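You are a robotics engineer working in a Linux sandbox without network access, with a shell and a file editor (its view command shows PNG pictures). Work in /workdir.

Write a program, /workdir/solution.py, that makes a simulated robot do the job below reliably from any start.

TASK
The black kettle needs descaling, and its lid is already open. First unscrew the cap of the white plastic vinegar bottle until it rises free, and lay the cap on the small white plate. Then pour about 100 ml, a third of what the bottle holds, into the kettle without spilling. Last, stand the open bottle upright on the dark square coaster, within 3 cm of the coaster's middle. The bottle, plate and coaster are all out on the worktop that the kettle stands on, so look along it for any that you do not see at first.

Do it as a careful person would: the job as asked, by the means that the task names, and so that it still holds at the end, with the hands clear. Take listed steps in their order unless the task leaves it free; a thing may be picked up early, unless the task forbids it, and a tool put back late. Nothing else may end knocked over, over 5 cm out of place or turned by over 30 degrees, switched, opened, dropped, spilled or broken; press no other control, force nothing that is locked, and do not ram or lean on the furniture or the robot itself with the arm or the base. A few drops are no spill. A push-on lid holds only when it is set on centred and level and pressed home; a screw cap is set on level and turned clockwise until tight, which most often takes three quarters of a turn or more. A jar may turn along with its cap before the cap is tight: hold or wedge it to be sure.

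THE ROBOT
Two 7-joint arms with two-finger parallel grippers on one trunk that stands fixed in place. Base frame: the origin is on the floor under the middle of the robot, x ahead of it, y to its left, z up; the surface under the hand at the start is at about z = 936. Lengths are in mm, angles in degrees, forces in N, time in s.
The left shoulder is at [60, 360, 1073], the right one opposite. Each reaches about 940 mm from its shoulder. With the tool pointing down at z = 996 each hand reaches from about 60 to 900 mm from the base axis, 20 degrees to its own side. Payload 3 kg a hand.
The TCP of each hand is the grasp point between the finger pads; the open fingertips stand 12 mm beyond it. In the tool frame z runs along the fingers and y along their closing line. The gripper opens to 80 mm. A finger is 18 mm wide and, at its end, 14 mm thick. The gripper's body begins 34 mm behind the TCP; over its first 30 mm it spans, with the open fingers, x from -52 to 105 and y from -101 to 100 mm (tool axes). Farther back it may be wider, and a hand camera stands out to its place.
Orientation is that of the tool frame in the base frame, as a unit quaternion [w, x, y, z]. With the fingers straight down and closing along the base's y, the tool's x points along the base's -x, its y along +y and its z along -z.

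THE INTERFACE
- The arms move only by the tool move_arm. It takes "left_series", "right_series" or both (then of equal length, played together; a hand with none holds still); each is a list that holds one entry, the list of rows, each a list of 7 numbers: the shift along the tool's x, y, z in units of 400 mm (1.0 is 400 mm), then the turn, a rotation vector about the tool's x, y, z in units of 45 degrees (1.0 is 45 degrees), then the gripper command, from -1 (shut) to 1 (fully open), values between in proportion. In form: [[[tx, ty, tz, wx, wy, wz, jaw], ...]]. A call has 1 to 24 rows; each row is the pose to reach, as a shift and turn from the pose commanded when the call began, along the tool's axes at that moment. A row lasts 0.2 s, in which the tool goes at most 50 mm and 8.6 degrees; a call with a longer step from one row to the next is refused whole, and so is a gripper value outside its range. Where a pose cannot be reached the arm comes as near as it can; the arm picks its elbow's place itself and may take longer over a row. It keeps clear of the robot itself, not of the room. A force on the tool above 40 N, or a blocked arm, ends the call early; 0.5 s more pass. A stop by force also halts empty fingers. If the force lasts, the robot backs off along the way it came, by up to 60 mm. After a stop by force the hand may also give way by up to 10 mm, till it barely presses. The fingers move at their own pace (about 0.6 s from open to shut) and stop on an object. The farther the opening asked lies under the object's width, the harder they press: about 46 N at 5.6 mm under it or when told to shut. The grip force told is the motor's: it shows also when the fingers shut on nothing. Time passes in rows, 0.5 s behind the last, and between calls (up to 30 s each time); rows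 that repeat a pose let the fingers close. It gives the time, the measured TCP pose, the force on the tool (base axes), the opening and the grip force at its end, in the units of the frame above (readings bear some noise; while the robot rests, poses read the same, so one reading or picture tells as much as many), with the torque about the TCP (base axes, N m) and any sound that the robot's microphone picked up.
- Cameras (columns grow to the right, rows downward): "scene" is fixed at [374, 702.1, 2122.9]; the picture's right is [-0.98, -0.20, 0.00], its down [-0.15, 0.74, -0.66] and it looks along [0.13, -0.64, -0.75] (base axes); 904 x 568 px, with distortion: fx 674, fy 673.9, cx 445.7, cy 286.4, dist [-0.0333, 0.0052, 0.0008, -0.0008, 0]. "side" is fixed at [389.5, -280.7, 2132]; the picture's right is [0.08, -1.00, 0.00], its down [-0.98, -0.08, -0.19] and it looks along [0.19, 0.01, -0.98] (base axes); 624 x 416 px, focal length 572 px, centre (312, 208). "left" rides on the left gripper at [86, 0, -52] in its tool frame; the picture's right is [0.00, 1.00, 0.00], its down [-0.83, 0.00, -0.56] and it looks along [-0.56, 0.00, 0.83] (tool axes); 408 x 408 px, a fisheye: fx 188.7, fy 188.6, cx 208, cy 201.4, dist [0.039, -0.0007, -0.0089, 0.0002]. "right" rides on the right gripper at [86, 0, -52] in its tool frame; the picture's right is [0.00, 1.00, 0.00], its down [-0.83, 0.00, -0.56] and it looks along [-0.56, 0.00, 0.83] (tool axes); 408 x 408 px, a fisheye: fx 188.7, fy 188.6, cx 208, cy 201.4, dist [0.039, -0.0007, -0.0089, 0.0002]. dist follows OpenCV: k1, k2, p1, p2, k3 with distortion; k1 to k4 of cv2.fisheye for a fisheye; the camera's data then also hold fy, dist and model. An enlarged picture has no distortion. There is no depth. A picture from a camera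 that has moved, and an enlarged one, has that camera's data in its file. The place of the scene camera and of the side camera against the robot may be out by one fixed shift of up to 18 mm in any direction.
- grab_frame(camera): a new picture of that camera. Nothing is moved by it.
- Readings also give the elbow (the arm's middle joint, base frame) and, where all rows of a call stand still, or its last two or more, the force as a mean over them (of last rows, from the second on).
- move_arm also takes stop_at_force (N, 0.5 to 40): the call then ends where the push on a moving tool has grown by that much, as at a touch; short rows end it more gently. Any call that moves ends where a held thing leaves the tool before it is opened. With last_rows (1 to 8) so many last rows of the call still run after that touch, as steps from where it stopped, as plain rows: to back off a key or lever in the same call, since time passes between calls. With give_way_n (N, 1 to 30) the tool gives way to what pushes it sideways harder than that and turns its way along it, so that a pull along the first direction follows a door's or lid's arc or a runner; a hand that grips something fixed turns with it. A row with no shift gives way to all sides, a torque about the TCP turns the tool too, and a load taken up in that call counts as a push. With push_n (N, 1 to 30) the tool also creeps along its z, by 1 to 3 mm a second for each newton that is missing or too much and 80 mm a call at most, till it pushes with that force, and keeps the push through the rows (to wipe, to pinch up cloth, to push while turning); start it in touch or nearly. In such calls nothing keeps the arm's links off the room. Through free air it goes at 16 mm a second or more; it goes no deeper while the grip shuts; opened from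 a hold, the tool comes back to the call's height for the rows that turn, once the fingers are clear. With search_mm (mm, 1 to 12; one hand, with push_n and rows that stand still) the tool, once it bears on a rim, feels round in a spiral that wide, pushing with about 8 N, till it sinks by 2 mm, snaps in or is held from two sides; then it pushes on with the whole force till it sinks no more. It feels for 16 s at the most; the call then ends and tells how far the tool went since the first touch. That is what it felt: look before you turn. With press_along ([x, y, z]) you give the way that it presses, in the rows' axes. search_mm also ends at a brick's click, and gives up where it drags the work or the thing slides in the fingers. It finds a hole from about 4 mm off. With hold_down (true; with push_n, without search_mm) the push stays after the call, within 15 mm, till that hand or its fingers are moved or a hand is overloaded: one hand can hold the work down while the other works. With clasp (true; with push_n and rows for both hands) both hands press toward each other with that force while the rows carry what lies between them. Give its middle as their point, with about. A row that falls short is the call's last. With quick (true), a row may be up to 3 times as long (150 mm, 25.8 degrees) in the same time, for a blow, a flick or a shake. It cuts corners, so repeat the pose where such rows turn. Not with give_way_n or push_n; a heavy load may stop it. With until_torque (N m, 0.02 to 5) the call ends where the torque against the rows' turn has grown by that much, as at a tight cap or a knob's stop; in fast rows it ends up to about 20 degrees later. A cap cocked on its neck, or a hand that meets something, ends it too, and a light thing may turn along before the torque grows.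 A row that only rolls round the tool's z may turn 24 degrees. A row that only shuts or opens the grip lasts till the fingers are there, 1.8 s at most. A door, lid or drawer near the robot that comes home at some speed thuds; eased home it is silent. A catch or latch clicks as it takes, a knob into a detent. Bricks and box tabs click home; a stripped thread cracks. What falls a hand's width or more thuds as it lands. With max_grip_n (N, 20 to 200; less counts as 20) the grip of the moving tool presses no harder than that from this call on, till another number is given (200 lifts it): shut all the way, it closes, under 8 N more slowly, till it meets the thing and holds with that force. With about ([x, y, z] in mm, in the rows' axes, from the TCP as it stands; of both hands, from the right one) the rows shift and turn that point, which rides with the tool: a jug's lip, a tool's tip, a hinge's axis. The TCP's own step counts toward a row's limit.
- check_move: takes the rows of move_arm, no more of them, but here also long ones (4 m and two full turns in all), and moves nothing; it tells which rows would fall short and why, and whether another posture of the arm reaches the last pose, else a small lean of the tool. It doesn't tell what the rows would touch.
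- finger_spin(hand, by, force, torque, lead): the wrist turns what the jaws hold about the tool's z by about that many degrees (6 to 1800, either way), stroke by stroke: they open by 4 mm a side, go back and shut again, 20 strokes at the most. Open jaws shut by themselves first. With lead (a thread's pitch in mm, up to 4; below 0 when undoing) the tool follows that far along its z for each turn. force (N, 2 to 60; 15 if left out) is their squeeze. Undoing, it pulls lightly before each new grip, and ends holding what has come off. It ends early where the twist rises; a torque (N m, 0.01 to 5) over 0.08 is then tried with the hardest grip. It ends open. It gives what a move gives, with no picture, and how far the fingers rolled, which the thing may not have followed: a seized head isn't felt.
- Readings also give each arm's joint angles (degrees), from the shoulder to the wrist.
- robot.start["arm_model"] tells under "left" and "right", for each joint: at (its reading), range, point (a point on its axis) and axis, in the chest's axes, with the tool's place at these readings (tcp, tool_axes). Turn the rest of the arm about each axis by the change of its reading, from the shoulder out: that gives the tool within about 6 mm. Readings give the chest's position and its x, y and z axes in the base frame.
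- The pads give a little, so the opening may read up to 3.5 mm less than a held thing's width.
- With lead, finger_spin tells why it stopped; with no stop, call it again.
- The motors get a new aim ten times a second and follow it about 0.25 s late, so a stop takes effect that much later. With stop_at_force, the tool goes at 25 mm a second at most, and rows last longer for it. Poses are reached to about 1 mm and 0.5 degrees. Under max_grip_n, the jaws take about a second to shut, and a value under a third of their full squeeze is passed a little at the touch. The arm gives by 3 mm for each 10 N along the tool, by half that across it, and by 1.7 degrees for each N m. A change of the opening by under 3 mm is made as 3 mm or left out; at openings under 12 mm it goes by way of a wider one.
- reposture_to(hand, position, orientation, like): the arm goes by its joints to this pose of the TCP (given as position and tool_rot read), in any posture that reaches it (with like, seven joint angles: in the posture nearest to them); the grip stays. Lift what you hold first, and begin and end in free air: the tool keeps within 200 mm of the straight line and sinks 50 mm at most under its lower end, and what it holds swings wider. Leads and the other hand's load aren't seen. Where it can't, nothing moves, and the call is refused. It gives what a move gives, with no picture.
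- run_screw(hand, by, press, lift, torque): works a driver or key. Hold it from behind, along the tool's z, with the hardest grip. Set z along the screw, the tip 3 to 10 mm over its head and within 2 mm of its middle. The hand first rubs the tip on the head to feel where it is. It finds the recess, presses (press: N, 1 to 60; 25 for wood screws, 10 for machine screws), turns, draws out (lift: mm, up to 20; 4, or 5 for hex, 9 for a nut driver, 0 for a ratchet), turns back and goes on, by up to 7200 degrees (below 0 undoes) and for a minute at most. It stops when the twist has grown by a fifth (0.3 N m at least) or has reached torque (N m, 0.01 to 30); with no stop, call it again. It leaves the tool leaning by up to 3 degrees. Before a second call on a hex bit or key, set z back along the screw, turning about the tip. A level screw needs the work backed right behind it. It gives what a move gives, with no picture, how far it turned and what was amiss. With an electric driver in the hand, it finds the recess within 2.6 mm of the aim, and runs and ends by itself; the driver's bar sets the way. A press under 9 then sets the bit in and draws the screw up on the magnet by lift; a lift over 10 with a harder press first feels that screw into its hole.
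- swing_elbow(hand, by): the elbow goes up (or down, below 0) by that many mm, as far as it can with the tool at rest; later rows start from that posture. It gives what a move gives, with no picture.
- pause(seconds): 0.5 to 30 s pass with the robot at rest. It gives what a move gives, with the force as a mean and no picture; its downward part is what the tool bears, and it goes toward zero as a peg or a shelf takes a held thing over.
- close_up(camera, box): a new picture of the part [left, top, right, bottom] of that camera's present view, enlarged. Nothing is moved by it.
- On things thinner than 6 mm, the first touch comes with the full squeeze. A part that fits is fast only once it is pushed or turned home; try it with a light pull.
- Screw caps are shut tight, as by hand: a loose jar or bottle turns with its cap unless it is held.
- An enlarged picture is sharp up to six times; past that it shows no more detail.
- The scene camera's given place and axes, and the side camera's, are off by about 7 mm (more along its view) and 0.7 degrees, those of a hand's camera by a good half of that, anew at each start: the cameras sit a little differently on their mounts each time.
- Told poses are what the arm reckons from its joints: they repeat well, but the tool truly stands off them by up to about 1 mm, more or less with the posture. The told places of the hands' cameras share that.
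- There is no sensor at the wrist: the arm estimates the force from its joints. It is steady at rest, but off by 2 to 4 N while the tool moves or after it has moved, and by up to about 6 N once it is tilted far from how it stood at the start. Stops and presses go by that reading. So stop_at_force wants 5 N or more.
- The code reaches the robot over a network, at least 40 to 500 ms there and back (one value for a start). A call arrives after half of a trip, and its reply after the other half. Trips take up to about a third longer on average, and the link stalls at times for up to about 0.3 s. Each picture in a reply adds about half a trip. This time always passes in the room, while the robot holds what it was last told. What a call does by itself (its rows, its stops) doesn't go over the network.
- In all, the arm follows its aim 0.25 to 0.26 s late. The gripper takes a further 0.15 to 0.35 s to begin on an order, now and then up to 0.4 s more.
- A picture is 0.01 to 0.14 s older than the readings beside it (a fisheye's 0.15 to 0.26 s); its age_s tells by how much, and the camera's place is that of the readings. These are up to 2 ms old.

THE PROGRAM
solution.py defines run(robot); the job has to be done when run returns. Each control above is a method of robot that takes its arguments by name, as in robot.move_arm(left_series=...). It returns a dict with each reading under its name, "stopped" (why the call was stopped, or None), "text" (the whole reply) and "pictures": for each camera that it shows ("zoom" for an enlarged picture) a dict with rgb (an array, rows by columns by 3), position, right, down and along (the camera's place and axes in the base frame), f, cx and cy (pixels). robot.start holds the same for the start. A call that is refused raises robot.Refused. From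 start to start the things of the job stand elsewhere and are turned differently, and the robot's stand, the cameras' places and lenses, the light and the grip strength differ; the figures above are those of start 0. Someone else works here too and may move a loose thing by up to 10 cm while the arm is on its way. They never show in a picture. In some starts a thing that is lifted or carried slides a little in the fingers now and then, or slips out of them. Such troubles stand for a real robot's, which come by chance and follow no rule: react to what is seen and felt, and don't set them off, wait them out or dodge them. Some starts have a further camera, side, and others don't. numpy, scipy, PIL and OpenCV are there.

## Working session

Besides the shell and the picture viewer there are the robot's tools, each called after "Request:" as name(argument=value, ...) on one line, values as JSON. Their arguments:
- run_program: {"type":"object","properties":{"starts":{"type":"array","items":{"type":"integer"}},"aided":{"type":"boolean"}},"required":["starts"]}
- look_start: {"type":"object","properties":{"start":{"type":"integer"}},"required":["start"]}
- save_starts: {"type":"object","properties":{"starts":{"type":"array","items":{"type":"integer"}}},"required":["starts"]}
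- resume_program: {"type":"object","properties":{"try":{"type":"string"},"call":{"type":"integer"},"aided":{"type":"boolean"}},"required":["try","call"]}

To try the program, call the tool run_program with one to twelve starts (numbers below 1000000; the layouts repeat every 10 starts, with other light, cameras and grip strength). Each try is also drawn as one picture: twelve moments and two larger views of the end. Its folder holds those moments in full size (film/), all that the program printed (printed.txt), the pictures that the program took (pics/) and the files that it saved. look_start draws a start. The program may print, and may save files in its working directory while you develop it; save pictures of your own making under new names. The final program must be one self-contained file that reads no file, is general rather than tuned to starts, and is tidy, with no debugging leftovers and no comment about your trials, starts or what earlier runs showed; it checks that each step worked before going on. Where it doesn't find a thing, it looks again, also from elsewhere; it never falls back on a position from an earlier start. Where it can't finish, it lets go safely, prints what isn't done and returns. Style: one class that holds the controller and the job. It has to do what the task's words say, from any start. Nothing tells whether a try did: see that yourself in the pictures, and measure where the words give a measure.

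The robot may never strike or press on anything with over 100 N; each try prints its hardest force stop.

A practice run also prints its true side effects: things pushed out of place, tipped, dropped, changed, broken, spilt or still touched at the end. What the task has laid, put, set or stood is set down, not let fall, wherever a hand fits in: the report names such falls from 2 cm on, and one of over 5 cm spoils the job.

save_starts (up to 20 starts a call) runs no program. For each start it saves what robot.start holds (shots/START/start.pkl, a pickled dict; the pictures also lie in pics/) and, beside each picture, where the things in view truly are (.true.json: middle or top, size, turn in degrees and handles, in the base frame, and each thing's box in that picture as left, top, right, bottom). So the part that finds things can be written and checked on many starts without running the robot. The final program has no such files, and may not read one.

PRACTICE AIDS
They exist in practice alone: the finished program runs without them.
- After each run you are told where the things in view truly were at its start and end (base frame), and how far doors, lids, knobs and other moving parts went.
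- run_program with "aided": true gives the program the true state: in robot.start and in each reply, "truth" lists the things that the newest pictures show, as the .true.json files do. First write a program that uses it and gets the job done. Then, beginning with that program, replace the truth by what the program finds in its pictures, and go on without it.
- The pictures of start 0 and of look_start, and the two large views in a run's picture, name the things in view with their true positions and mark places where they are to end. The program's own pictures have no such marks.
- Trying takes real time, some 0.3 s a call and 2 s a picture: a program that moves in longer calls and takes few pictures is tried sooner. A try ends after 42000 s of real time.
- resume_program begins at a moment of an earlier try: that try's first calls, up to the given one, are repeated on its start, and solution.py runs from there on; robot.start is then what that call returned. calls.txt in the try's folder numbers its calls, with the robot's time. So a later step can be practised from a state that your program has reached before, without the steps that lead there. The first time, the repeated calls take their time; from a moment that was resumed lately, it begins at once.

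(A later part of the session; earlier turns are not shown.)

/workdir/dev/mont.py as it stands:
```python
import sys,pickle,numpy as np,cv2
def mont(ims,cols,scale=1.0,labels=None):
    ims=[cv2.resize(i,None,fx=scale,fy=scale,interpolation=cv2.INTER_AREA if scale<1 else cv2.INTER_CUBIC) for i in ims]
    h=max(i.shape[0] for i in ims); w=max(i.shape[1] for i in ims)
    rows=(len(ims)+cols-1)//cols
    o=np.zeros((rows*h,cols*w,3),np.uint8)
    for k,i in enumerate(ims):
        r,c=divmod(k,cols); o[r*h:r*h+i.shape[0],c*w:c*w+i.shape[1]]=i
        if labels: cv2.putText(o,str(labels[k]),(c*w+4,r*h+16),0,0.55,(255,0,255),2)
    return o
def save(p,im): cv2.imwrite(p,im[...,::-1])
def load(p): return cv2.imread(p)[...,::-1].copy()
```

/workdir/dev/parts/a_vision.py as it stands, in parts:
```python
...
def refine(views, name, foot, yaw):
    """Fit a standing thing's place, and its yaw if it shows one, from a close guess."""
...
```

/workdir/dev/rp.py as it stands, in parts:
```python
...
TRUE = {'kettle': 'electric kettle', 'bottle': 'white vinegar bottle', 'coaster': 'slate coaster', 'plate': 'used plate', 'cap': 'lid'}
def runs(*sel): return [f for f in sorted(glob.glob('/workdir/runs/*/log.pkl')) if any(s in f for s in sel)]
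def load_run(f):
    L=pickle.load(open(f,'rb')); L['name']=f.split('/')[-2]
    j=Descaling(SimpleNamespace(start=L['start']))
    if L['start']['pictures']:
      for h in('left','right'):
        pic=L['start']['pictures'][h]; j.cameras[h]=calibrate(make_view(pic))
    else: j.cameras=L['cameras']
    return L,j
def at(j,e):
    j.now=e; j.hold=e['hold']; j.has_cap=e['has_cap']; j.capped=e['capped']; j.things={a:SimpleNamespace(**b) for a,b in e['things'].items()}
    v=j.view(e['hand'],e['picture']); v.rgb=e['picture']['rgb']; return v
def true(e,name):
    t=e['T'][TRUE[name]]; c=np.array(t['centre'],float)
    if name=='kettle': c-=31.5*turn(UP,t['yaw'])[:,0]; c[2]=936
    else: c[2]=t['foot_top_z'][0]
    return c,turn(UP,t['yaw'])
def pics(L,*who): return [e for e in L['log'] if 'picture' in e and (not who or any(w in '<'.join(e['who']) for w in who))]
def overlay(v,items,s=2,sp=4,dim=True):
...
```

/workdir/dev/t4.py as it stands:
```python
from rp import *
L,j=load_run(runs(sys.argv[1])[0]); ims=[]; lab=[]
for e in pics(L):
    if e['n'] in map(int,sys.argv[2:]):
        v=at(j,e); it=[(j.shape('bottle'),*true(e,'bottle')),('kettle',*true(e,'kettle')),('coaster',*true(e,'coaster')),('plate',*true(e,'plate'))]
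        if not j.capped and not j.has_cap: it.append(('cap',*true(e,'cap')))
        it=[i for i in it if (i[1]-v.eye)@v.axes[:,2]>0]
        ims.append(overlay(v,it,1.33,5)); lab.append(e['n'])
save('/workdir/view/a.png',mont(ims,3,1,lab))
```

```bash
cd /workdir; cut -c1-220 runs/010_start29/log.txt
```

```text
     spot kettle [ 844.6 -440.   936. ] yaw -107 score 0.99 sup 0.60 err [-0.6  0.6]
     spot bottle [ 718.6 -210.4  936. ] yaw 0 score 1.00 sup 0.75 err [-1.4 -0.4]
     spot plate [533.3  84.  936. ] yaw 0 score 1.00 sup 0.90 err [-0.7 -1. ]
     spot coaster [734.3  34.8 936. ] yaw 37 score 1.00 sup 0.77 err [-0.7 -0.2]
1 3.1 move<park_left<survey l [ 379.   249.5 1330.2] F[ 1.6 -0.5  0.5] w80.0/0  
2 6.0 survey r [ 470.1 -218.9 1250.2] F[ 1.5 -0.1  2.6] w80.0/0  
3 6.0 view<stays<survey r [ 470.1 -218.9 1250.2] F[ 1.5 -0.1  2.6] w80.0/0  
      refine kettle [ 845.  -439.8  936. ] -104 0.58 err [-0.2  0.8]
4 7.7 grip<take_bottle<unscrew r [ 470.1 -219.3 1250.2] F[ 1.5 -0.1  2.6] w80.0/0  
5 10.5 move<close_in<take_bottle<unscrew r [ 636.9 -161.9 1200.1] F[0.2 2.  2.8] w80.0/0  
6 10.5 view<stays<close_in<take_bottle<unscrew r [ 636.9 -161.9 1200.1] F[0.2 2.  2.8] w80.0/0  
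      refine bottle [ 720.2 -210.3  936. ] 0 0.76 err [ 0.2 -0.3]
7 13.1 move<close_in<take_bottle<unscrew r [ 638.7 -161.2 1097.8] F[1.6 0.5 2.7] w80.0/0  
8 13.1 view<stays<close_in<take_bottle<unscrew r [ 638.7 -161.2 1097.8] F[1.6 0.5 2.7] w80.0/0  
      refine bottle [ 719.3 -210.1  936. ] 0 0.71 err [-0.7 -0.1]
9 15.6 move<close_in<take_bottle<unscrew r [ 637.6 -160.9 1007.6] F[1.6 0.1 4.6] w80.0/0  
10 15.6 view<stays<close_in<take_bottle<unscrew r [ 637.6 -160.9 1007.6] F[1.6 0.1 4.6] w80.0/0  
      refine bottle [ 719.5 -210.2  936. ] 0 0.62 err [-0.5 -0.2]
11 17.6 move<close_in<take_bottle<unscrew r [ 676.6 -185.3 1007.9] F[0.8 0.1 2.5] w80.0/0  
12 17.6 view<stays<close_in<take_bottle<unscrew r [ 676.6 -185.3 1007.9] F[0.8 0.1 2.5] w80.0/0  
      refine bottle [ 719.1 -209.9  936. ] 0 0.74 err [-0.9  0.1]
13 19.9 move<close_in<take_bottle<unscrew r [ 715.2 -206.3 1007.8] F[-2.   1.5  3.8] w80.0/0  
14 21.9 grip<take_bottle<unscrew r [ 715.  -206.6 1008.2] F[-1.5  2.3  4.4] w67.3/43  
15 21.9 measure_hold<take_bottle<unscrew r [ 715.  -206.6 1008.2] F[-1.5  2.3  4.4] w67.3/43 B [21.8  0.4  6.1] t0/0  
      hold [-0.2  0.1  1.4 -0.3] 0.86
16 24.2 move<carry<set_down<unscrew r [ 714.9 -206.9 1033.2] F[ 1.4  1.  -2.2] w67.3/43 B [21.8  0.   6. ] t0/0  
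17 27.5 move<carry<set_down<unscrew r [ 509.3 -185.6 1032.7] F[2.8 0.7 0.4] w67.3/43 B [11.3 -0.1  6.5] t2/0  
18 27.5 measure_hold<set_down<unscrew r [ 509.3 -185.6 1032.7] F[2.8 0.7 0.4] w67.3/43 B [11.3 -0.1  6.5] t2/0  
      hold [-10.6   0.    1.1  -2.3] 0.74
19 29.4 move<carry<set_down<unscrew r [ 510.5 -185.3 1023.7] F[ 1.3  0.6 -0.2] w67.3/42 B [11.  -0.5  6.3] t0/2  
20 31.2 lower_to_touch<set_down<unscrew r [ 510.5 -185.5 1018.6] F[1.2 0.3 0.3] w67.3/43 B [11.1  0.1  6.8] t0/2 STOP stopped in row 5 (right hand): the force on the tool changed by as much as was asked; the commanded po
21 35.1 move<unscrew l [ 515.5 -190.3 1199.1] F[ 1.4 -0.1 -0.4] w80.0/0 B [11.3 -0.6  6.3] t0/2  
22 35.1 view<stays<unscrew l [ 515.5 -190.3 1199.1] F[ 1.4 -0.1 -0.4] w80.0/0 B [11.3  0.1  7. ] t0/2  
      refine bottle [ 514.3 -190.4  936. ] 0 0.65 err [-0.7 -0.4]
23 38.0 move<unscrew l [ 515.  -190.1 1123.7] F[0.4 0.7 0.3] w56.0/0 B [11.3  0.3  6.8] t0/2  
24 60.4 unscrew l [ 515.2 -189.4 1131.5] F[ 0.2 -0.9 -0.9] w34.6/43 B [11.3  0.2  6.8] t0/2 STOP it has come off its thread and is still held 
25 62.0 move<unscrew l [ 515.2 -189.5 1146.4] F[ 1.4 -0.5 -1.8] w34.6/43 B [11.3  0.2  6.8] t0/2 C [-0.3  0.5  4.4] t0  
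26 63.8 move<rise<unscrew l [ 514.6 -189.4 1200.8] F[ 1.5 -0.6 -1.7] w34.4/42 B [11.4 -0.5  6.2] t0/2 C [ 0.3 -0.7  4.8] t0  
27 66.8 move<lay_cap l [ 533.5   84.  1199.7] F[ 0.8 -0.4  0.1] w34.4/42 B [11.3  0.3  6.8] t0/2 C [ 0.5 -0.   4.7] t0  
28 66.8 view<stays<lay_cap l [ 533.5   84.  1199.7] F[ 0.8 -0.4  0.1] w34.4/42 B [11.4 -0.5  6.1] t0/2 C [ 0.5 -0.   4.7] t0  
      refine plate [534.4  84.3 936. ] 0 0.89 err [ 0.4 -0.7]
29 69.2 move<lay_cap l [ 534.2   84.2 1065.8] F[ 1.1 -0.3  0.4] w34.4/42 B [11.3  0.2  6.9] t0/2 C [ 0.2 -0.2  4.8] t0  
30 69.2 view<stays<lay_cap l [ 534.2   84.2 1065.8] F[ 1.1 -0.3  0.4] w34.4/42 B [11.3  0.2  6.9] t0/2 C [ 0.2 -0.2  3.8] t0  
      refine plate [534.1  84.6 936. ] 0 0.76 err [ 0.1 -0.4]
31 71.3 move<lay_cap l [534.7  84.4 985.8] F[ 0.7 -0.7  0. ] w34.4/42 B [11.3  0.2  6.9] t0/2 C [-0.3 -0.4  4.8] t0  
32 71.3 view<stays<lay_cap l [534.7  84.4 985.8] F[ 0.7 -0.7  0. ] w34.4/42 B [11.3  0.2  6.9] t0/2 C [-0.3  0.6  4.8] t0  
      refine plate [534.1  84.5 936. ] 0 0.81 err [ 0.1 -0.5]
33 73.4 move<lay_cap l [533.6  84.5 964.5] F[2.3 0.  0.1] w34.4/42 B [11.4 -0.5  6.2] t0/2 C [-0.4  0.5  4.5] t0  
34 75.5 lower_to_touch<lay_cap l [533.8  84.2 956.3] F[ 1.6 -0.8  0.6] w34.4/42 B [11.3  0.2  6.9] t0/2 C [-0.2  0.8  4.3] t0 STOP stopped in row 6 (left hand): the force on the tool changed by as much as was asked; the 
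35 77.0 grip<lay_cap l [533.8  84.2 956.2] F[ 1.7 -0.9  0.3] w56.4/0 B [11.3  0.2  6.9] t0/2  
36 78.8 move<rise<lay_cap l [ 533.7   84.7 1026.7] F[ 1.7 -1.4 -0.9] w56.4/0 B [11.3  0.2  6.9] t0/2  
37 78.8 view<lay_cap l [ 533.7   84.7 1026.7] F[ 1.7 -1.4 -0.9] w56.4/0 B [11.3  0.2  6.9] t0/2  
38 81.8 move<rise<park_left<lay_cap l [ 534.7   84.4 1200. ] F[ 0.3  0.2 -1.9] w80.0/0 B [11.4 -0.5  6.2] t0/2  
39 84.5 move<park_left<lay_cap l [ 379.4  250.9 1330. ] F[ 1.5 -0.7 -1.3] w80.0/0 B [11.4 -0.4  6.2] t0/2  
40 86.3 move<carry<pour r [ 510.1 -186.  1043.8] F[ 0.5  1.7 -0.7] w67.3/42 B [10.9 -0.5  6.8] t0/2  
41 90.1 move<carry<pour r [ 608.  -364.7 1192.7] F[ 0.5  1.9 -2.7] w67.3/43 B [11.1 -0.1  6. ] t0/2  
42 90.1 measure_hold<pour r [ 608.  -364.7 1192.7] F[ 0.5  1.9 -2.7] w67.3/43 B [11.1 -0.1  6. ] t1/2  
      hold [ 3.2 -0.8  2.1 -5.7] 0.47
43 90.1 view<stays<pour r [ 608.  -364.7 1192.7] F[ 0.5  1.9 -2.7] w67.3/43 B [11.1 -0.1  6. ] t1/2  
      refine kettle [ 840.7 -435.4  936. ] -103 0.57 err [-4.5  5.2]
44 93.4 move<pour r [ 629.8 -390.6 1192.6] F[ 0.9  0.8 -2.4] w67.3/43 B [11.1 -0.2  6.9] t0/2  
45 98.6 pour r [ 712.4 -401.9 1174.7] F[-0.1  0.1 -2.5] w67.3/44 B [4.8 0.  6.7] t64/64  
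46 98.6 measure_hold<pour r [ 712.4 -401.9 1174.7] F[-0.1  0.1 -2.5] w67.3/44 B [4.8 0.  6.7] t64/64  
      hold [-0.4  0.2  3.1 -8.8] 0.34
47 104.2 pour r [ 630.1 -390.3 1193. ] F[ 3.  -0.2 -1.1] w67.3/42 B [-0.3  0.2  6.8] t1/2  
48 104.2 measure_hold<pour r [ 630.1 -390.3 1193. ] F[ 3.  -0.2 -1.1] w67.3/42 B [-0.3  0.2  6.8] t1/2  
      hold [-3.5 -2.   2.4  1.6] 0.33
49 104.2 view<stays<stand_on_coaster l [ 380.1  250.3 1329.8] F[ 1.7 -0.4 -0.6] w80.0/0 B [-0.3  0.2  6.8] t1/2  
      refine coaster [736.4  32.4 936. ] 37 0.66 err [ 1.4 -2.6]
50 107.9 move<carry<stand_on_coaster r [ 595.9 -310.8 1078.2] F[ 0.8 -0.6  0. ] w67.3/43 B [-0.5 -0.1  6. ] t1/2  
51 111.6 move<carry<stand_on_coaster r [ 700.7  -94.8 1048.1] F[ 0.5 -2.  -1.4] w67.3/42 B [-0.3 -0.1  6.2] t2/2  
52 111.6 view<stays<stand_on_coaster l [ 380.   250.5 1329.8] F[ 0.5 -1.1 -0.3] w80.0/0 B [-0.3 -0.1  6.2] t2/2  
      refine coaster [735.8  31.5 936. ] 38 0.76 err [ 0.8 -3.5]
53 114.8 move<carry<set_down<stand_on_coaster r [ 729.8   34.1 1044. ] F[0.9 1.1 0. ] w67.3/43 B [-0.3 -0.3  6.5] t1/2  
54 114.8 measure_hold<set_down<stand_on_coaster r [ 729.8   34.1 1044. ] F[0.9 1.1 0. ] w67.3/43 B [-1.3 -0.3  6.5] t2/2  
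      hold [-4.7  2.1  5.9  6.1] 0.22
55 116.8 move<carry<set_down<stand_on_coaster r [ 729.3   34.2 1036.5] F[-0.1 -1.8 13.3] w67.3/43 B [-0.8 -0.1  6.1] t0/3  
56 118.3 lower_to_touch<set_down<stand_on_coaster r [ 729.7   33.7 1036.7] F[2.7 1.7 2.9] w67.3/43 B [-1.   0.5  5.9] t1/3 STOP stopped in row 3 (right hand): the force on the tool changed by as much as was asked; the co
57 119.9 grip<release_bottle<stand_on_coaster r [ 729.4   33.7 1035.5] F[0.9 2.1 4.4] w80.0/0  
58 122.3 move<release_bottle<stand_on_coaster r [ 651.3   65.2 1036.2] F[ 2.  -2.4  3. ] w80.0/0  
59 122.3 view<stand_on_coaster r [ 651.3   65.2 1036.2] F[ 2.  -2.4  3. ] w80.0/0  
60 125.3 move<rise<stand_on_coaster r [ 651.3   64.7 1199.7] F[ 0.9 -1.   1.8] w80.0/0  
61 125.3 view<stand_on_coaster r [ 651.3   64.7 1199.7] F[ 0.9 -1.   1.8] w80.0/0  
62 125.3 view<stand_on_coaster l [ 379.8  250.4 1329.6] F[ 0.6  0.2 -1.5] w80.0/0  
```

```bash
cd /workdir/dev; cat > s1.py <<'E'
from rp import *
for f in runs(*sys.argv[1:]):
    L=pickle.load(open(f,'rb')); last=None; out=[]; lastc=None
    for e in L['log']:
        now={t['name']:t for t in e.get('truth',[])}
        if e['hold'] and TRUE['bottle'] in now:
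            w,x,y,z=e['right_tool_rot']; R=Rotation.from_quat([x,y,z,w]).as_matrix(); p=np.array(e['right_position'])
            b=(now[TRUE['bottle']]['centre']-p)@R
            if last is None: out.append(f"first {b} w{e['right_gripper_width']}/{e['right_gripper_force']:.0f}")
            elif np.linalg.norm(b-last)>2.2: out.append(f"{e['n']}@{e['clock']:.0f} {e['who'][-1]} {b-last} w{e['right_gripper_width']}/{e['right_gripper_force']:.0f}")
            last=b
        if e['has_cap'] and 'lid' in now:
            w,x,y,z=e['left_tool_rot']; R=Rotation.from_quat([x,y,z,w]).as_matrix(); p=np.array(e['left_position'])
            b=(now['lid']['centre']-p)@R
            if lastc is None: out.append(f"CAP {b}")
            elif np.linalg.norm(b-lastc)>2.2: out.append(f"CAP {e['n']} {b-lastc}")
            lastc=b
    print(f.split('/')[-2],' | '.join(out))
E
python3 s1.py 009 010; python3 - <<'E'
import pickle
L=pickle.load(open('/workdir/runs/010_start29/log.pkl','rb'))
e=L['log'][45]
print({k:v for k,v in e.items() if k not in('T','things','picture','args','truth')})
print(e['truth'])
E
```

```text
009_start20 first [21.5  0.8  6.3] w68.9/43 | CAP [0.6 0.6 4.4]
009_start21 first [21.7 -0.3  6.7] w68.2/40 | CAP [-0.3  0.1  4.5]
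010_start22 first [21.3  0.1  5.9] w66.8/47 | CAP [-0.9 -0.   4.8]
010_start23 first [22.3  0.4  6.6] w68.8/38 | 16@25 unscrew [-25.9  -0.3  -1.1] w68.5/38 | 19@29 unscrew [ 8.6 -0.9  0.9] w67.5/34
010_start24 first [22.   0.2  5.6] w69.2/40 | CAP [ 0.  -0.5  4. ] | 47@95 pour [-3.6  0.4 -1.3] w69.2/41 | 51@102 stand_on_coaster [-6.5  0.1 -1.3] w69.2/40 | 53@104 stand_on_coaster [-6.9  0.2  0.2] w69.2/40
010_start25 first [21.   0.5  6. ] w66.6/50 | CAP [-0.5  0.5  4.1]
010_start26 first [21.9  0.3  6.8] w68.6/47 | CAP [-0.6  0.5  5.8]
010_start27 first [21.8  0.1  6.4] w68.2/40 | CAP [ 2.8 -0.3  4.4] | 45@97 pour [-5.2  0.4  1. ] w67.1/35 | 47@102 pour [-4.5  0.2  0.2] w67.1/35
010_start28 first [21.2  0.5  5.2] w67.9/49 | CAP [0.4 0.  3.9] | 50@98 stand_on_coaster [-9.  -0.5 -0.2] w67.0/45
010_start29 first [21.8  0.4  6.1] w67.3/43 | 17@28 unscrew [-10.5  -0.1   0.5] w67.3/43 | CAP [-0.3  0.5  4.4] | 45@99 pour [-6.3  0.2 -0.2] w67.3/44 | 47@104 pour [-5.1  0.1  0.1] w67.3/42
{'stopped': None, 'text': 'taken', 'clock': 98.6, 'left_position': [380.0, 250.3, 1329.8], 'left_tool_rot': [-0.001, -0.001, 1.0, -0.001], 'left_ft_force': [1.0, 0.1, -1.2], 'left_wrist_torque': [0.08, 0.1, -0.08], 'left_gripper_width': 80.0, 'left_gripper_force': 0.1, 'left_joint angles': [34.1, -35.0, -9.3, 112.9, -5.4, 101.7, 25.5], 'left_elbow': [-27.0, 434.9, 1378.9], 'right_position': [712.4, -401.9, 1174.7], 'right_tool_rot': [0.702, 0.673, -0.195, 0.126], 'right_ft_force': [-0.1, 0.1, -2.5], 'right_wrist_torque': [-0.05, 0.16, 0.06], 'right_gripper_width': 67.3, 'right_gripper_force': 43.6, 'right_joint angles': [14.5, 32.0, 2.3, 83.0, -82.2, 111.3, -127.3], 'right_elbow': [289.0, -297.1, 1297.2], "right joints allow a turn about the tool's z of": [240.0, -80.0], 'chest position': [0.1, -0.2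, 1073.0], 'chest axes': [[1.0, 0.0, -0.0001], [0.0, 1.0, 0.0001], [0.0001, -0.0001, 1.0]], 'taken': '', 'control': 'grab_frame', 'who': ['measure_hold', 'pour'], 'hold': (array([-8.27647648e+01,  1.20724653e-02,  3.30000570e+00]), array([[-0.03937497,  0.        ,  0.99922451],
       [ 0.        , -1.        ,  0.        ],
       [ 0.99922451,  0.        ,  0.03937497]])), 'has_cap': False, 'capped': False, 'n': 46, 'hand': 'right'}
[{'name': 'white vinegar bottle', 'centre': [716.0, -409.0, 1177.0], 'size': [72.0, 72.0, 188.0], 'yaw': -92.0, 'tilt': 64, 'foot_top_z': [1096.0, 1258.0]}, {'name': 'used plate', 'centre': [534.0, 85.0, 944.0], 'size': [170.0, 162.0, 17.0], 'yaw': -66.0, 'tilt': 0, 'foot_top_z': [936.0, 953.0]}, {'name': 'electric kettle', 'centre': [837.0, -471.0, 1050.0], 'size': [219.0, 156.0, 196.0], 'yaw': -105.0, 'tilt': 0, 'foot_top_z': [952.0, 1148.0], 'handles': [[812.0, -561.0, 1065.0]]}, {'name': 'slate coaster', 'centre': [735.0, 35.0, 939.0], 'size': [96.0, 96.0, 6.0], 'yaw': -143.0, 'tilt': 0, 'foot_top_z': [936.0, 942.0]}, {'name': 'kettle lid', 'centre': [832.0, -492.0, 1208.0], 'handles': [[826.0, -512.0, 1228.0]], 'moves': 'turns', 'axis': [0.97, -0.26, 0.0], 'pivot': [829.0, -500.0, 1151.0], 'now': 82.0, 'shut_open': [0.0, 82.0]}, {'name': 'kettle switch', 'centre': [737.0, -469.0, 974.0], 'handles': [[732.0, -470.0, 978.0]], 'moves': 'turns', 'axis': [0.26, -0.97, 0.0], 'pivot': [775.0, -459.0, 974.0], 'now': 0.0, 'shut_open': [0.0, 14.0]}, {'name': 'kettle base', 'centre': [845.0, -440.0, 947.0], 'size': [179.0, 179.0, 23.0], 'yaw': -105.0, 'tilt': 0, 'foot_top_z': [936.0, 959.0]}, {'name': 'kettle base cord', 'centre': [957.0, -617.0, 975.0], 'corners': [[963.0, -702.0, 981.0], [965.0, -700.0, 1018.0], [927.0, -442.0, 942.0], [927.0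, -442.0, 942.0]], 'top_z': 1110.0}, {'name': 'kettle base plug', 'centre': [979.0, -690.0, 1140.0], 'size': [36.0, 40.0, 43.0], 'yaw': -90.0, 'tilt': 90, 'foot_top_z': [1120.0, 1160.0]}, {'name': 'lid', 'centre': [534.0, 85.0, 952.0], 'size': [36.0, 36.0, 16.0], 'yaw': -131.0, 'tilt': 0, 'foot_top_z': [944.0, 960.0]}]
```

```bash
cd /workdir/dev; python3 t4.py 010_start29 15 18 42 46 48 54 2>&1 | tail -3
```

```text
(no output)
```

View /workdir/view/a.png

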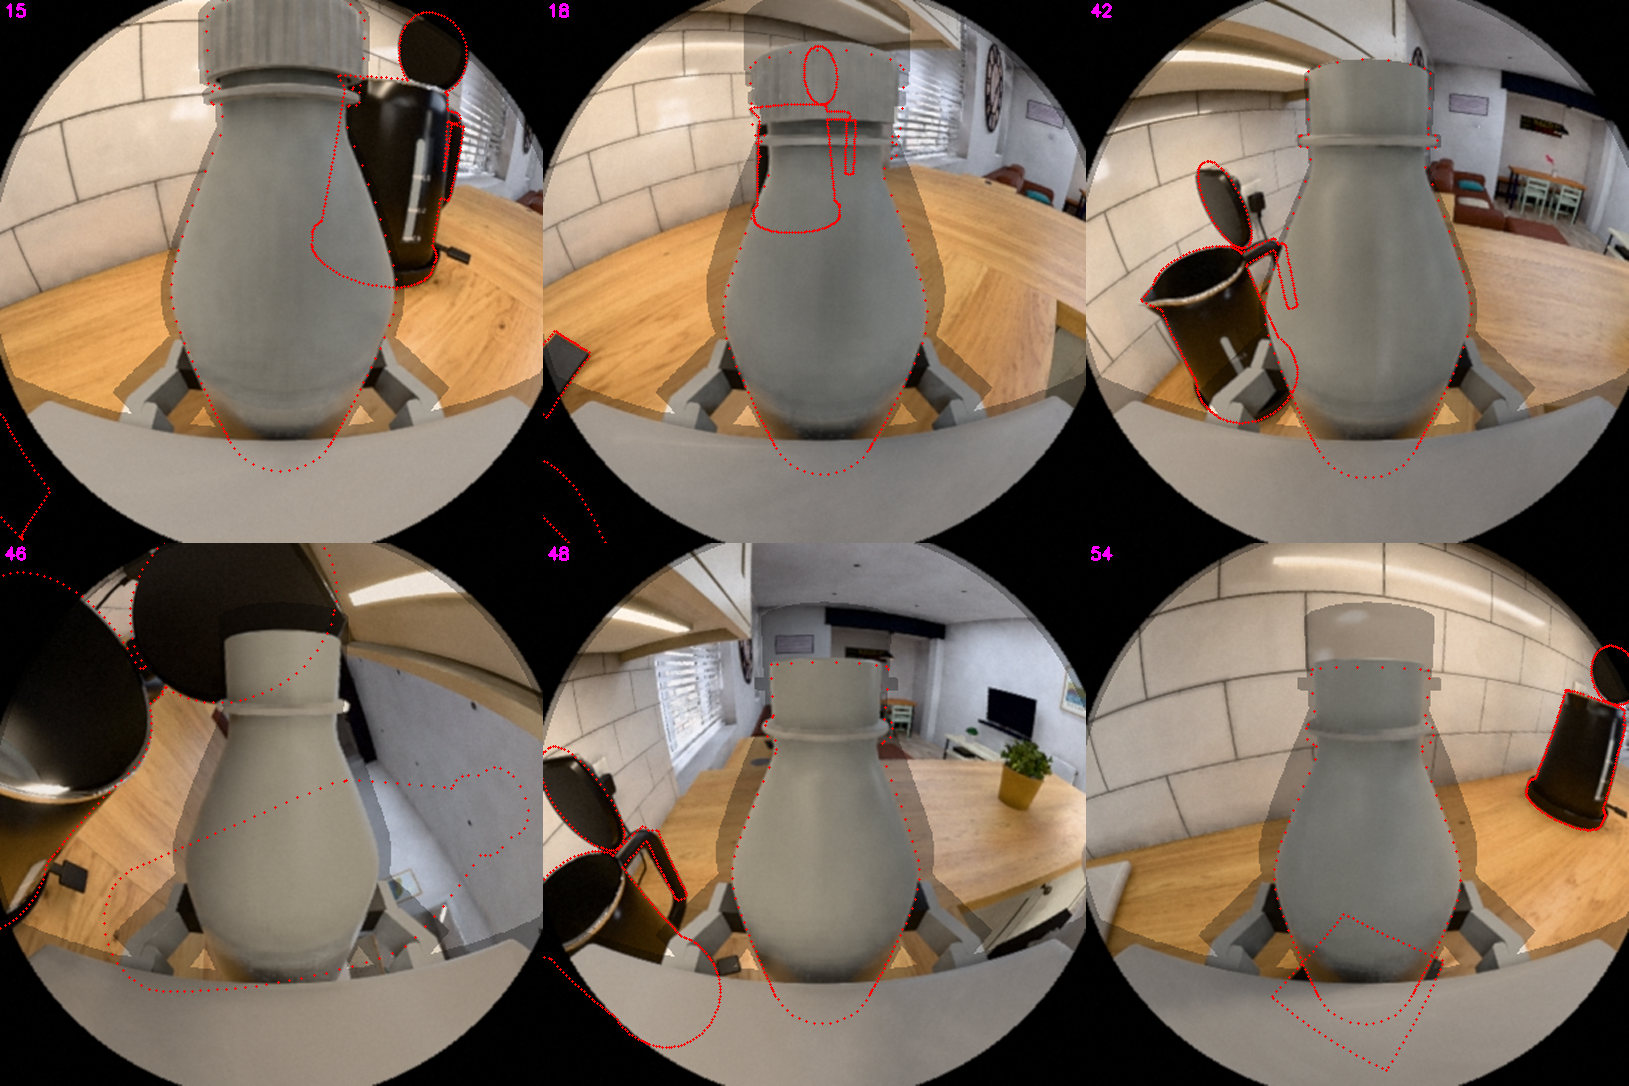

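```bash
cd /workdir; for r in 004 005 006 007; do echo "== $r"; ls runs/${r}_start6 | tr '\n' ' '; wc runs/${r}_start6/printed.txt; done; head -c 5000 runs/005_start6/printed.txt; echo; cat dev/pm.py; cat dev/fl.py
```

```text
== 004
calls.txt film film.png pics printed.txt solution.py   55  803 4856 runs/004_start6/printed.txt
== 005
calls.txt film film.png log.json printed.txt solution.py 0 0 0 runs/005_start6/printed.txt
== 006
calls.txt film film.png printed.txt solution.py 0 0 0 runs/006_start6/printed.txt
== 007
calls.txt film film.png printed.txt solution.py   6 125 690 runs/007_start6/printed.txt

import sys,glob; sys.path.insert(0,'/workdir/dev')
from geo import *
run=sorted(glob.glob(f'/workdir/runs/{int(sys.argv[1]):03d}_*'))[0]
h=int(sys.argv[2]); cols=int(sys.argv[3]); sel=sys.argv[4:]
fs=[f for f in sorted(glob.glob(run+'/pics/*.png')) if not f.split('/')[-1].startswith('000')]
if sel: fs=[f for f in fs if any((f.split('/')[-1].startswith('%03d'%int(s)) if s.isdigit() else s in f.split('/')[-1]) for s in sel)]
ims=[load(f) for f in fs]; ims=[cv2.resize(i,None,fx=h/max(i.shape[:2]),fy=h/max(i.shape[:2]),interpolation=cv2.INTER_AREA if h<max(i.shape[:2]) else cv2.INTER_CUBIC) for i in ims]
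save('/workdir/view/a.png',mont(ims,cols,1,[f.split('/')[-1][:-4] for f in fs]))
import json,glob,sys,numpy as np
np.set_printoptions(precision=3,suppress=True,linewidth=200)
L=json.load(open(glob.glob(f'/workdir/runs/{int(sys.argv[1]):03d}*/log.json')[0]))
for tag in ('before','after'):
    X=np.array([l[3]+l[5] for l in L if l[0]==tag])
    if len(X): print(tag,X.mean(0),X.std(0),'ac',np.corrcoef(X[1:,2],X[:-1,2])[0,1]); print(np.corrcoef(X.T)[2])
s=''
for l in L:
    if l[0] in('go','step','back'): s+='\n%s t=%.1f tilt %.2f:'%(l[0],l[1],l[2])
    if l[0] not in('before','after') and l[4]: s+=' %.2f'%l[4][2]
print(s)
```

```bash
cd /workdir; cat dev/pourgeo.py; cat runs/006_start6/solution.py | tail -60; head -c 3500 runs/006_start6/printed.txt
```

```text
import sys; sys.path[:0]=['/workdir/dev','/workdir/dev/parts']
from kin import *
from a_vision import turn,UP,revolve,block,BOTTLE_PROFILE,X,Y
from scipy.spatial import cKDTree
np.set_printoptions(precision=0,suppress=True,linewidth=200)
A=Arm('right'); q0=np.array([27,-20,19,143,-83,90,-56.])
NOM=np.array([[0,0,1.],[0,-1,0],[1,0,0]])  # bottle axes in the tool frame
def dense(prof,n=40):
    z,r=np.array(prof,float).T; t=np.linspace(0,len(z)-1,n*len(z)); return list(zip(np.interp(t,range(len(z)),z),np.interp(t,range(len(z)),r)))
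bot=revolve(dense([(0,0)]+BOTTLE_PROFILE[:7]+[(171,17.5),(173,15),(188,15)],10))
body=revolve(dense([(0,86),(22,80),(212,59),(212,50)],30))
spout=block(np.linspace(-82,-58,6),np.linspace(-15,15,5),np.linspace(190,214,4))
lid=revolve([(h,r) for h in(-4,4) for r in range(0,60,6)],(54,0,272),turn(Y,82))
g=lambda a,b,c: block(*[np.linspace(u,v,int((v-u)/4)+2) for u,v in(a,b,c)])
hand=np.vstack([g((-32,32),(-101,101),(-110,-34)),g((-52,0),(-40,40),(-90,-34)),g((60,107),(-23,23),(-80,-34))])
fing=np.vstack([g((-10,10),(34,50),(-10,12)),g((-10,10),(-50,-34),(-10,12)),g((-10,10),(40,68),(-34,-10)),g((-10,10),(-68,-40),(-34,-10))])
PATH=np.array([(0,215,150),(30,135,130),(50,78,100),(62,42,77),(70,22,61),(80,18,48),(92,18,39),(100,18,35)],float)
def at(K,az,t,sd=8,H=72,ahead=5):
    back,hi=(np.interp(t,PATH[:,0],PATH[:,i]) for i in(1,2))
    F=turn(UP,az); lip=K+UP*212+F@[-sd,-back,hi]
    Rb=F@turn(X,-t); foot=lip-Rb[:,2]*188; R=Rb@NOM.T
    return foot,Rb,foot-R@[-H,0,ahead],R
if __name__=='__main__':
  for K in ([795,-540,936],[795,-440,936],[845,-490,936],[895,-440,936]):
    K=np.array(K,float); Rk=turn(UP,-105); tb=cKDTree(np.vstack([body,spout])@Rk.T+K); tl=cKDTree(lid@Rk.T+K)
    for az in (-100,-90,-80):
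      print('K',K,az); q=q0.copy()
      _,_,p1,R1=at(K,az,0)
      for u in np.linspace(0,1,10): q,e=A.ik(np.array([480,-220,1200])*(1-u)+u*p1,side(-50*(1-u)+az*u),q,it=20)
      for t in (0,30,50,56,62,70,76,84,92,98):
        f,Rb,p,R=at(K,az,t); q,e=A.ik(p,R,q,it=40); C,r=A.spheres(q)
        cup=np.min(np.hypot(np.maximum(K[0]-142-C[:,0],0),np.maximum(1370-C[:,2],0))-r)
        B=bot@Rb.T+f; Hh=hand@R.T+p; Fg=fing@R.T+p
        if az==-100 and K[1]==-540 or t in(0,70,98): print('  t',t,'e%.3f'%e,'m%3d'%A.margin(q),q,'cup %3d'%cup,'bot-rim %3d bot-lid %3d hand-k %3d fing-k %3d hand-lid %3d'%(tb.query(B)[0].min(),tl.query(B)[0].min(),tb.query(Hh)[0].min(),tb.query(Fg)[0].min(),tl.query(Hh)[0].min()))
            if 'short' in key: print('  ',key,r[key])
        return r
    def pose(s,h):
        w,x,y,z=s.now[h+'_tool_rot']; return np.array(s.now[h+'_position']),Rot.from_quat([x,y,z,w]).as_matrix()
    def show(s,tag,h='right'):
        n=s.now; print(tag,'t',n['clock'],n[h+'_position'],'F',n[h+'_ft_force'],n.get(h+'_mean force'),'T',n[h+'_wrist_torque'],'w',n[h+'_gripper_width'],n[h+'_gripper_force'],'q',n[h+'_joint angles'])
    def follow(s,h,poses,**k):
        for i in range(0,len(poses),24):
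            p0,R0=s.pose(h)
            rows=[[*(R0.T@(p-p0)/400),*(np.degrees(Rot.from_matrix(R0.T@R).as_rotvec())/45),s.jaw[h]] for p,R in poses[i:i+24]]
            r=s.call('move_arm',**{h+'_series':[[[float(v) for v in row] for row in rows]]},**k)
            if r['stopped']: return r
        return r
    def move(s,h,p=None,R=None,step=35,dstep=7,**k):
        p0,R0=s.pose(h); p=p0 if p is None else np.array(p,float); R=R0 if R is None else R
        rv=Rot.from_matrix(R0.T@R).as_rotvec()
        n=int(np.ceil(max(np.linalg.norm(p-p0)/step,np.degrees(np.linalg.norm(rv))/dstep,1)))
        w=np.minimum(1,np.minimum(np.arange(1,n+3),np.arange(n+2,0,-1))/2.0) if n>1 else np.ones(1)
        u=np.cumsum(w)/w.sum()
        return s.follow(h,[(p0+(p-p0)*t,R0@Rot.from_rotvec(rv*t).as_matrix()) for t in u],**k)
    def grip(s,h,jaw,**k):
        s.jaw[h]=jaw
        return s.call('move_arm',**{h+'_series':[[[0,0,0,0,0,0,jaw]]*2]},**k)
    def repost(s,h,p,R,like):
        x,y,z,w=Rot.from_matrix(R).as_quat()
        return s.call('reposture_to',hand=h,position=[float(v) for v in p],orientation=[w,x,y,z],like=[float(v) for v in like])
    def weigh(s,tag,sec=1.5):
        s.call('pause',seconds=sec); s.show(tag)
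    def zoom(s,cam,P,half):
        c=s.robot.start['pictures'][cam]
        d=np.array(P)-c['position']; z=d@c['along']
        u=c['cx']+c['f']*(d@c['right'])/z; v=c['cy']+c['f']*(d@c['down'])/z; h=c['f']*half/z
        H,W=c['rgb'].shape[:2]
        return s.call('close_up',camera=cam,box=[int(max(0,u-h)),int(max(0,v-h)),int(min(W,u+h)),int(min(H,v+h))])
import json
def run(robot):
    j=Job(robot); j.jaw={'left':1,'right':-1}; L=[]
    K=np.array([795,-540.6,1148]); az=-100
    n=level(az,90)[:,0]; d=level(az)[:,2]
    def at(t,back=12,hi=54):
        R=level(az,t); lip=K-n*back-d*10+UP*hi
        return lip-R[:,0]*118-d*4,R
    def rec(tag):
        n=j.now; p,R=j.pose('right'); t=np.degrees(np.arctan2(np.hypot(*R[:2,0]),R[2,0]))
        if R[2,0]<0: t=np.degrees(np.arccos(R[2,0]))
        L.append([tag,n['clock'],t,n['right_ft_force'],n.get('right_mean force'),n['right_wrist_torque'],n['right_joint angles'],n['right_position']])
    def wait(n):
        for i in range(n): j.call('move_arm',right_series=[[[0,0,0,0,0,0,-1]]]); rec('p')
    def draws(tag,N):
        j.move('right',*at(70),step=10,dstep=3)
        for i in range(N):
            s=2/45*(1 if i%2==0 else -1)
            j.call('move_arm',right_series=[[[0,0,0,0,0,s*2,-1],[0,0,0,0,0,-s,-1],[0,0,0,0,0,s,-1]]]); rec(tag)
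    if PRE: draws('before',PRE)
    j.move('right',*at(77),step=10,dstep=3); rec('go'); wait(3)
    for t,w in STEPS:
        j.follow('right',[at(t)]*4); rec('step'); wait(w)
    j.follow('right',[at(t-5)]*4); rec('back'); wait(3)
    draws('after',200)
    json.dump(L,open('log.json','w'))
```

```bash
cd /workdir; python3 dev/fl.py 5; tail -22 runs/005_start6/solution.py; cat runs/007_start6/printed.txt; grep -v "^ " runs/004_start6/printed.txt | cut -c1-130 | head -60
```

```text
 -3.65 -3.65 -4.15 -4.15 -4.14 -4.13 -4.09 -4.09 -3.94 -3.94 -3.60 -3.60 -4.37 -4.33 -4.35 -4.36 -4.39 -4.38 -5.11 -5.12 -5.12 -5.13 -5.13 -5.12 -5.12 -5.13 -5.13 -5.13 -4.23 -4.21 -3.01 -3.02 -2.81 -2.78 -2.77 -3.32 -3.35 -3.35 -3.61 -3.60 -3.60 -3.43 -3.42 -3.41 -3.20 -3.18 -3.18 -4.17 -4.06 -3.99 -3.93 -3.89 -3.85 -3.83 -3.80 -3.79 -3.79 -3.79 -3.79 -3.77 -3.77 -3.79 -3.78 -3.77 -3.76 -3.76 -3.76 -3.75 -3.76 -3.78 -3.76 -3.75 -3.74 -3.74 -3.76 -3.76 -3.77 -3.78 -3.77 -3.79 -3.77 -3.78 -3.77 -3.78 -3.80 -3.80 -3.78 -3.64 -3.64 -3.63
    def zoom(s,cam,P,half):
        c=s.robot.start['pictures'][cam]
        d=np.array(P)-c['position']; z=d@c['along']
        u=c['cx']+c['f']*(d@c['right'])/z; v=c['cy']+c['f']*(d@c['down'])/z; h=c['f']*half/z
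        H,W=c['rgb'].shape[:2]
        return s.call('close_up',camera=cam,box=[int(max(0,u-h)),int(max(0,v-h)),int(min(W,u+h)),int(min(H,v+h))])
import json
def run(robot):
    j=Job(robot); j.jaw={'left':1,'right':-1}; L=[]
    def rec(tag):
        n=j.now; p,R=j.pose('right'); t=np.degrees(np.arctan2(np.hypot(*R[:2,0]),R[2,0]))
        L.append([tag,n['clock'],t,n['right_ft_force'],n.get('right_mean force'),n['right_wrist_torque'],n['right_joint angles'],n['right_position']])
    def roll(d,still=0):
        j.call('move_arm',right_series=[[[0,0,0,0,0,-d/45,-1]]*(1+still)]); rec('roll%g'%d)
    def wait(n,sec=0.5):
        for i in range(n): j.call('pause',seconds=sec); rec('p')
    j.move('right',j.pose('right')[0]+UP*22+[-5,0,0],step=10); wait(2)
    for d in (1,1,-1,-1,2,-2,0.3,0.3,-0.3,-0.3,0,0,4,-4): roll(d); wait(2)
    for d in (1,-1,1,-1): roll(d,3); wait(2)
    roll(7); wait(3); roll(8); wait(40)
    roll(-8); wait(3)
    json.dump(L,open('log.json','w'))
0 z 1007.4 1007.4 drift [-0.01 -0.02  0.01] diff [-0.55  0.12  3.14 -0.03 -0.07  0.09] [-0.43  0.04  2.25] 80.0 29.6
1 z 1009.3 1009.1 drift [0. 0. 0.] diff [-0.22 -0.5   4.1   0.12  0.19  0.01] [-0.2  -0.34  2.98] 80.0 40.4
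2 z 1008.8 1008.9 drift [-0.01  0.    0.  ] diff [-0.44 -0.45  3.03 -0.12 -0.01  0.03] [-0.32 -0.33  2.2 ] 80.0 50.8
3 z 1009.7 1009.7 drift [ 0.   -0.02  0.01] diff [ 0.42 -0.05  3.89 -0.03 -0.08  0.01] [ 0.26 -0.04  2.38] 75.2 61.7
4 z 1008.1 1008.1 drift [0.   0.   0.01] diff [-0.25 -0.5   2.67 -0.09 -0.08  0.02] [-0.14 -0.27  1.86] 75.2 72.5
5 z 1009.0 1009.4 drift [-0.01  0.02  0.01] diff [-0.25 -0.04  2.96  0.03 -0.07 -0.04] [-0.23 -0.1   1.77] 75.2 83.5
up t 63.0 [539.8, -168.3, 1187.5] F [2.9, 1.8, -1.5] None T [-0.03, 0.33, -0.11] w 34.6 50.8 q [55.1, 34.2, -12.6, 53.1, 6.9, 92.5
over plate t 68.3 [488.9, 74.7, 981.4] F [1.4, 2.3, 2.7] None T [-0.29, 0.17, 0.11] w 34.6 50.6 q [45.7, 1.1, -12.1, 131.4, 0.2, 4
touch t 71.0 [488.8, 74.5, 956.5] F [1.2, 0.2, 3.4] None T [0.05, 0.22, 0.19] w 34.6 50.6 q [45.4, 3.6, -11.8, 132.6, 1.0, 44.0, 3
{'name': 'lid', 'centre': [489.0, 74.0, 952.0], 'size': [36.0, 36.0, 16.0], 'yaw': 172.0, 'tilt': 0, 'foot_top_z': [944.0, 960.0]}
lifted t 81.3 [536.7, -167.4, 1042.0] F [0.0, -2.0, -2.5] [0.01, -1.98, -2.51] T [-0.05, 0.09, 0.26] w 67.0 49.1 q [23.5, -0.7, 18
t0 t 87.7 [611.0, -493.9, 1169.6] F [1.2, 2.0, -4.3] [1.19, 1.99, -4.25] T [-0.33, -0.28, -0.04] w 67.0 49.4 q [7.6, 13.8, 1.7, 10
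tilt 30 93.1 [0.47, 1.86, -3.3] [-0.35, -0.19, 0.02] 67.0 [7.3, 14.6, 1.9, 108.0, -79.8, 106.3, -85.8]
tilt 60 97.8 [1.34, 3.04, -3.5] [-0.39, -0.34, -0.01] 67.1 [6.6, 18.8, 1.7, 103.0, -80.7, 105.3, -116.6]
tilt 66 101.0 [0.87, 0.91, -3.08] [-0.33, -0.25, 0.07] 67.1 [6.3, 23.7, 1.3, 96.9, -81.2, 105.4, -124.2]
tilt 70 104.1 [1.08, 2.28, -3.91] [-0.34, -0.42, -0.03] 67.1 [6.1, 25.0, 1.1, 94.9, -81.7, 105.1, -129.1]
tilt 70 106.0 [1.48, 2.01, -3.06] [-0.31, -0.42, -0.02] 67.1 
tilt 70 107.6 [1.47, 2.0, -3.08] [-0.32, -0.43, 0.0] 67.1 
tilt 72 110.5 [1.44, 1.22, -3.37] [-0.5, -0.45, -0.12] 67.0 [6.2, 24.6, 1.1, 95.0, -81.8, 105.2, -131.0]
tilt 72 112.2 [1.42, 1.22, -3.37] [-0.52, -0.45, -0.12] 67.0 
tilt 74 114.7 [1.41, 1.36, -4.82] [-0.6, -0.38, -0.03] 67.0 [6.2, 24.1, 1.1, 95.3, -81.8, 105.3, -134.0]
tilt 74 116.3 [1.4, 1.36, -4.83] [-0.6, -0.37, -0.02] 67.0 
tilt 76 118.8 [1.07, 1.64, -3.85] [-0.24, -0.37, -0.03] 67.0 [6.2, 23.3, 1.2, 95.7, -81.9, 104.8, -135.8]
tilt 76 120.5 [1.06, 1.64, -3.83] [-0.25, -0.36, -0.01] 67.0 
tilt 78 123.0 [2.19, 1.74, -2.8] [-0.37, -0.37, -0.14] 67.0 [6.3, 23.2, 1.1, 95.4, -81.9, 105.4, -138.1]
tilt 78 124.8 [2.17, 1.72, -2.79] [-0.36, -0.36, -0.14] 67.0 
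tilt 78 126.5 [2.15, 1.73, -2.77] [-0.33, -0.36, -0.15] 67.0 
tilt 78 128.1 [2.17, 1.74, -2.78] [-0.35, -0.37, -0.13] 67.0 
tilt 78 129.7 [2.17, 1.74, -2.78] [-0.36, -0.34, -0.14] 67.0 
tilt 80 132.2 [1.17, 0.92, -3.58] [-0.38, -0.32, -0.01] 67.0 [6.3, 23.0, 1.1, 95.2, -82.0, 105.4, -140.5]
tilt 80 134.1 [1.17, 0.94, -3.6] [-0.39, -0.34, -0.02] 67.1 
tilt 80 135.7 [1.21, 0.94, -3.6] [-0.4, -0.34, -0.01] 67.1 
tilt 80 137.3 [1.22, 0.94, -3.6] [-0.38, -0.34, -0.02] 67.1 
tilt 80 139.0 [1.22, 0.93, -3.61] [-0.4, -0.35, -0.02] 67.1 
tilt 82 141.5 [0.92, 2.15, -3.81] [-0.4, -0.52, 0.14] 67.1 [6.4, 22.5, 1.2, 95.4, -82.0, 105.6, -142.9]
tilt 82 143.3 [0.93, 2.14, -3.82] [-0.39, -0.52, 0.15] 67.1 
tilt 82 145.0 [0.91, 2.15, -3.81] [-0.41, -0.51, 0.16] 67.1 
tilt 82 146.6 [0.9, 2.14, -3.81] [-0.41, -0.51, 0.14] 67.1 
tilt 82 148.3 [0.89, 2.17, -3.82] [-0.39, -0.51, 0.15] 67.1 
tilt 84 150.8 [1.27, 1.23, -4.71] [-0.42, -0.43, 0.01] 67.1 [6.3, 22.3, 1.2, 95.1, -82.0, 105.6, -145.4]
tilt 84 152.6 [1.28, 1.23, -4.59] [-0.44, -0.45, 0.01] 67.1 
tilt 84 154.3 [1.26, 1.24, -4.54] [-0.43, -0.43, 0.0] 67.1 
tilt 84 155.9 [1.25, 1.22, -4.5] [-0.43, -0.43, 0.03] 67.1 
tilt 84 157.5 [1.25, 1.21, -4.49] [-0.42, -0.46, 0.02] 67.1 
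tilt 86 160.0 [0.92, 1.85, -3.14] [-0.41, -0.37, -0.02] 67.0 [6.3, 21.9, 1.1, 95.2, -82.2, 105.6, -147.5]
tilt 86 161.9 [0.92, 1.84, -3.04] [-0.41, -0.37, -0.03] 67.0 
tilt 86 163.5 [0.92, 1.85, -2.99] [-0.41, -0.37, -0.02] 67.0 
tilt 86 165.2 [0.91, 1.87, -2.96] [-0.4, -0.38, -0.01] 67.0 
tilt 86 166.8 [0.92, 1.87, -2.94] [-0.4, -0.39, -0.02] 67.0 
tilt 70 170.7 [1.37, 2.11, -3.69] [-0.41, -0.43, -0.05] 67.0 [6.5, 25.0, 0.7, 94.8, -81.5, 105.2, -129.2]
tilt 70 172.5 [1.38, 2.12, -3.69] [-0.4, -0.45, -0.06] 67.0 
tilt 70 174.2 [1.39, 2.11, -3.68] [-0.39, -0.42, -0.06] 67.0 
tilt 66 177.3 [1.33, 1.1, -3.47] [-0.37, -0.38, 0.06] 67.0 [6.7, 23.3, 0.8, 97.5, -81.2, 104.7, -124.2]
tilt 70 180.4 [1.21, 1.84, -3.68] [-0.43, -0.37, 0.0] 67.0 [6.6, 24.8, 0.6, 95.1, -81.6, 104.7, -128.9]
tilt 70 182.0 [1.2, 1.83, -3.68] [-0.41, -0.38, 0.0] 67.0 
tilt 70 183.6 [1.22, 1.83, -3.68] [-0.43, -0.37, 0.01] 67.0 
tilt 60 187.1 [1.43, 2.28, -3.11] [-0.36, -0.37, -0.12] 67.0 [7.5, 19.4, 0.7, 102.4, -80.5, 105.8, -117.2]
tilt 30 192.0 [1.9, 3.06, -3.22] [-0.47, -0.3, 0.04] 67.0 [8.5, 14.4, 0.4, 108.3, -79.5, 105.8, -85.5]
tilt 0 196.7 [1.41, 3.06, -3.02] [-0.37, -0.29, 0.05] 67.0 [9.2, 13.8, -0.1, 109.2, -79.1, 106.0, -55.4]
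{'name': 'white vinegar bottle', 'centre': [610.0, -497.0, 1194.0], 'size': [72.0, 72.0, 188.0], 'yaw': -145.0, 'tilt': 1, 'foot_t
```

```bash
cd /workdir/dev; cat > s2.py <<'E'
from rp import *
ims=[];lab=[]
for f in runs('009','010'):
    L,j=load_run(f)
    for e in pics(L,'view<stays<pour'):
        v=at(j,e); t=true(e,'kettle'); k=j.things['kettle']
        r=refine([v],'kettle',k.foot,k.yaw); print(L['name'],(k.foot-t[0])[:2],(r.foot-t[0])[:2],round(r.yaw),round(r.support,2))
        if len(ims)<4:
            im=overlay(v,[('kettle',*t)],3,5)[300:1050,0:650]; ims.append(im); lab.append(L['name'])
save('/workdir/view/a.png',mont(ims[:2],2,1,lab[:2]))
E
python3 s2.py
```

```text
009_start20 [0.6 2.7] [-1.1  4.1] -104 0.57
009_start21 [-2.3  3.9] [-2.9  3.6] -104 0.58
010_start22 [1.3 2.4] [-3.8  4.2] -104 0.5
010_start24 [-4.2 -2.6] [-9.8  3.8] -102 0.53
010_start25 [-4.8 -0.9] [-11.3   3. ] -101 0.54
010_start26 [-3.8 -0.4] [-8.2  4. ] -104 0.42
010_start27 [0.2 0.3] [-4.3  2.7] -103 0.53
010_start28 [-1.9  0.4] [-4.8  2.6] -103 0.58
010_start29 [-0.2  0.8] [-4.5  5.2] -103 0.57
```

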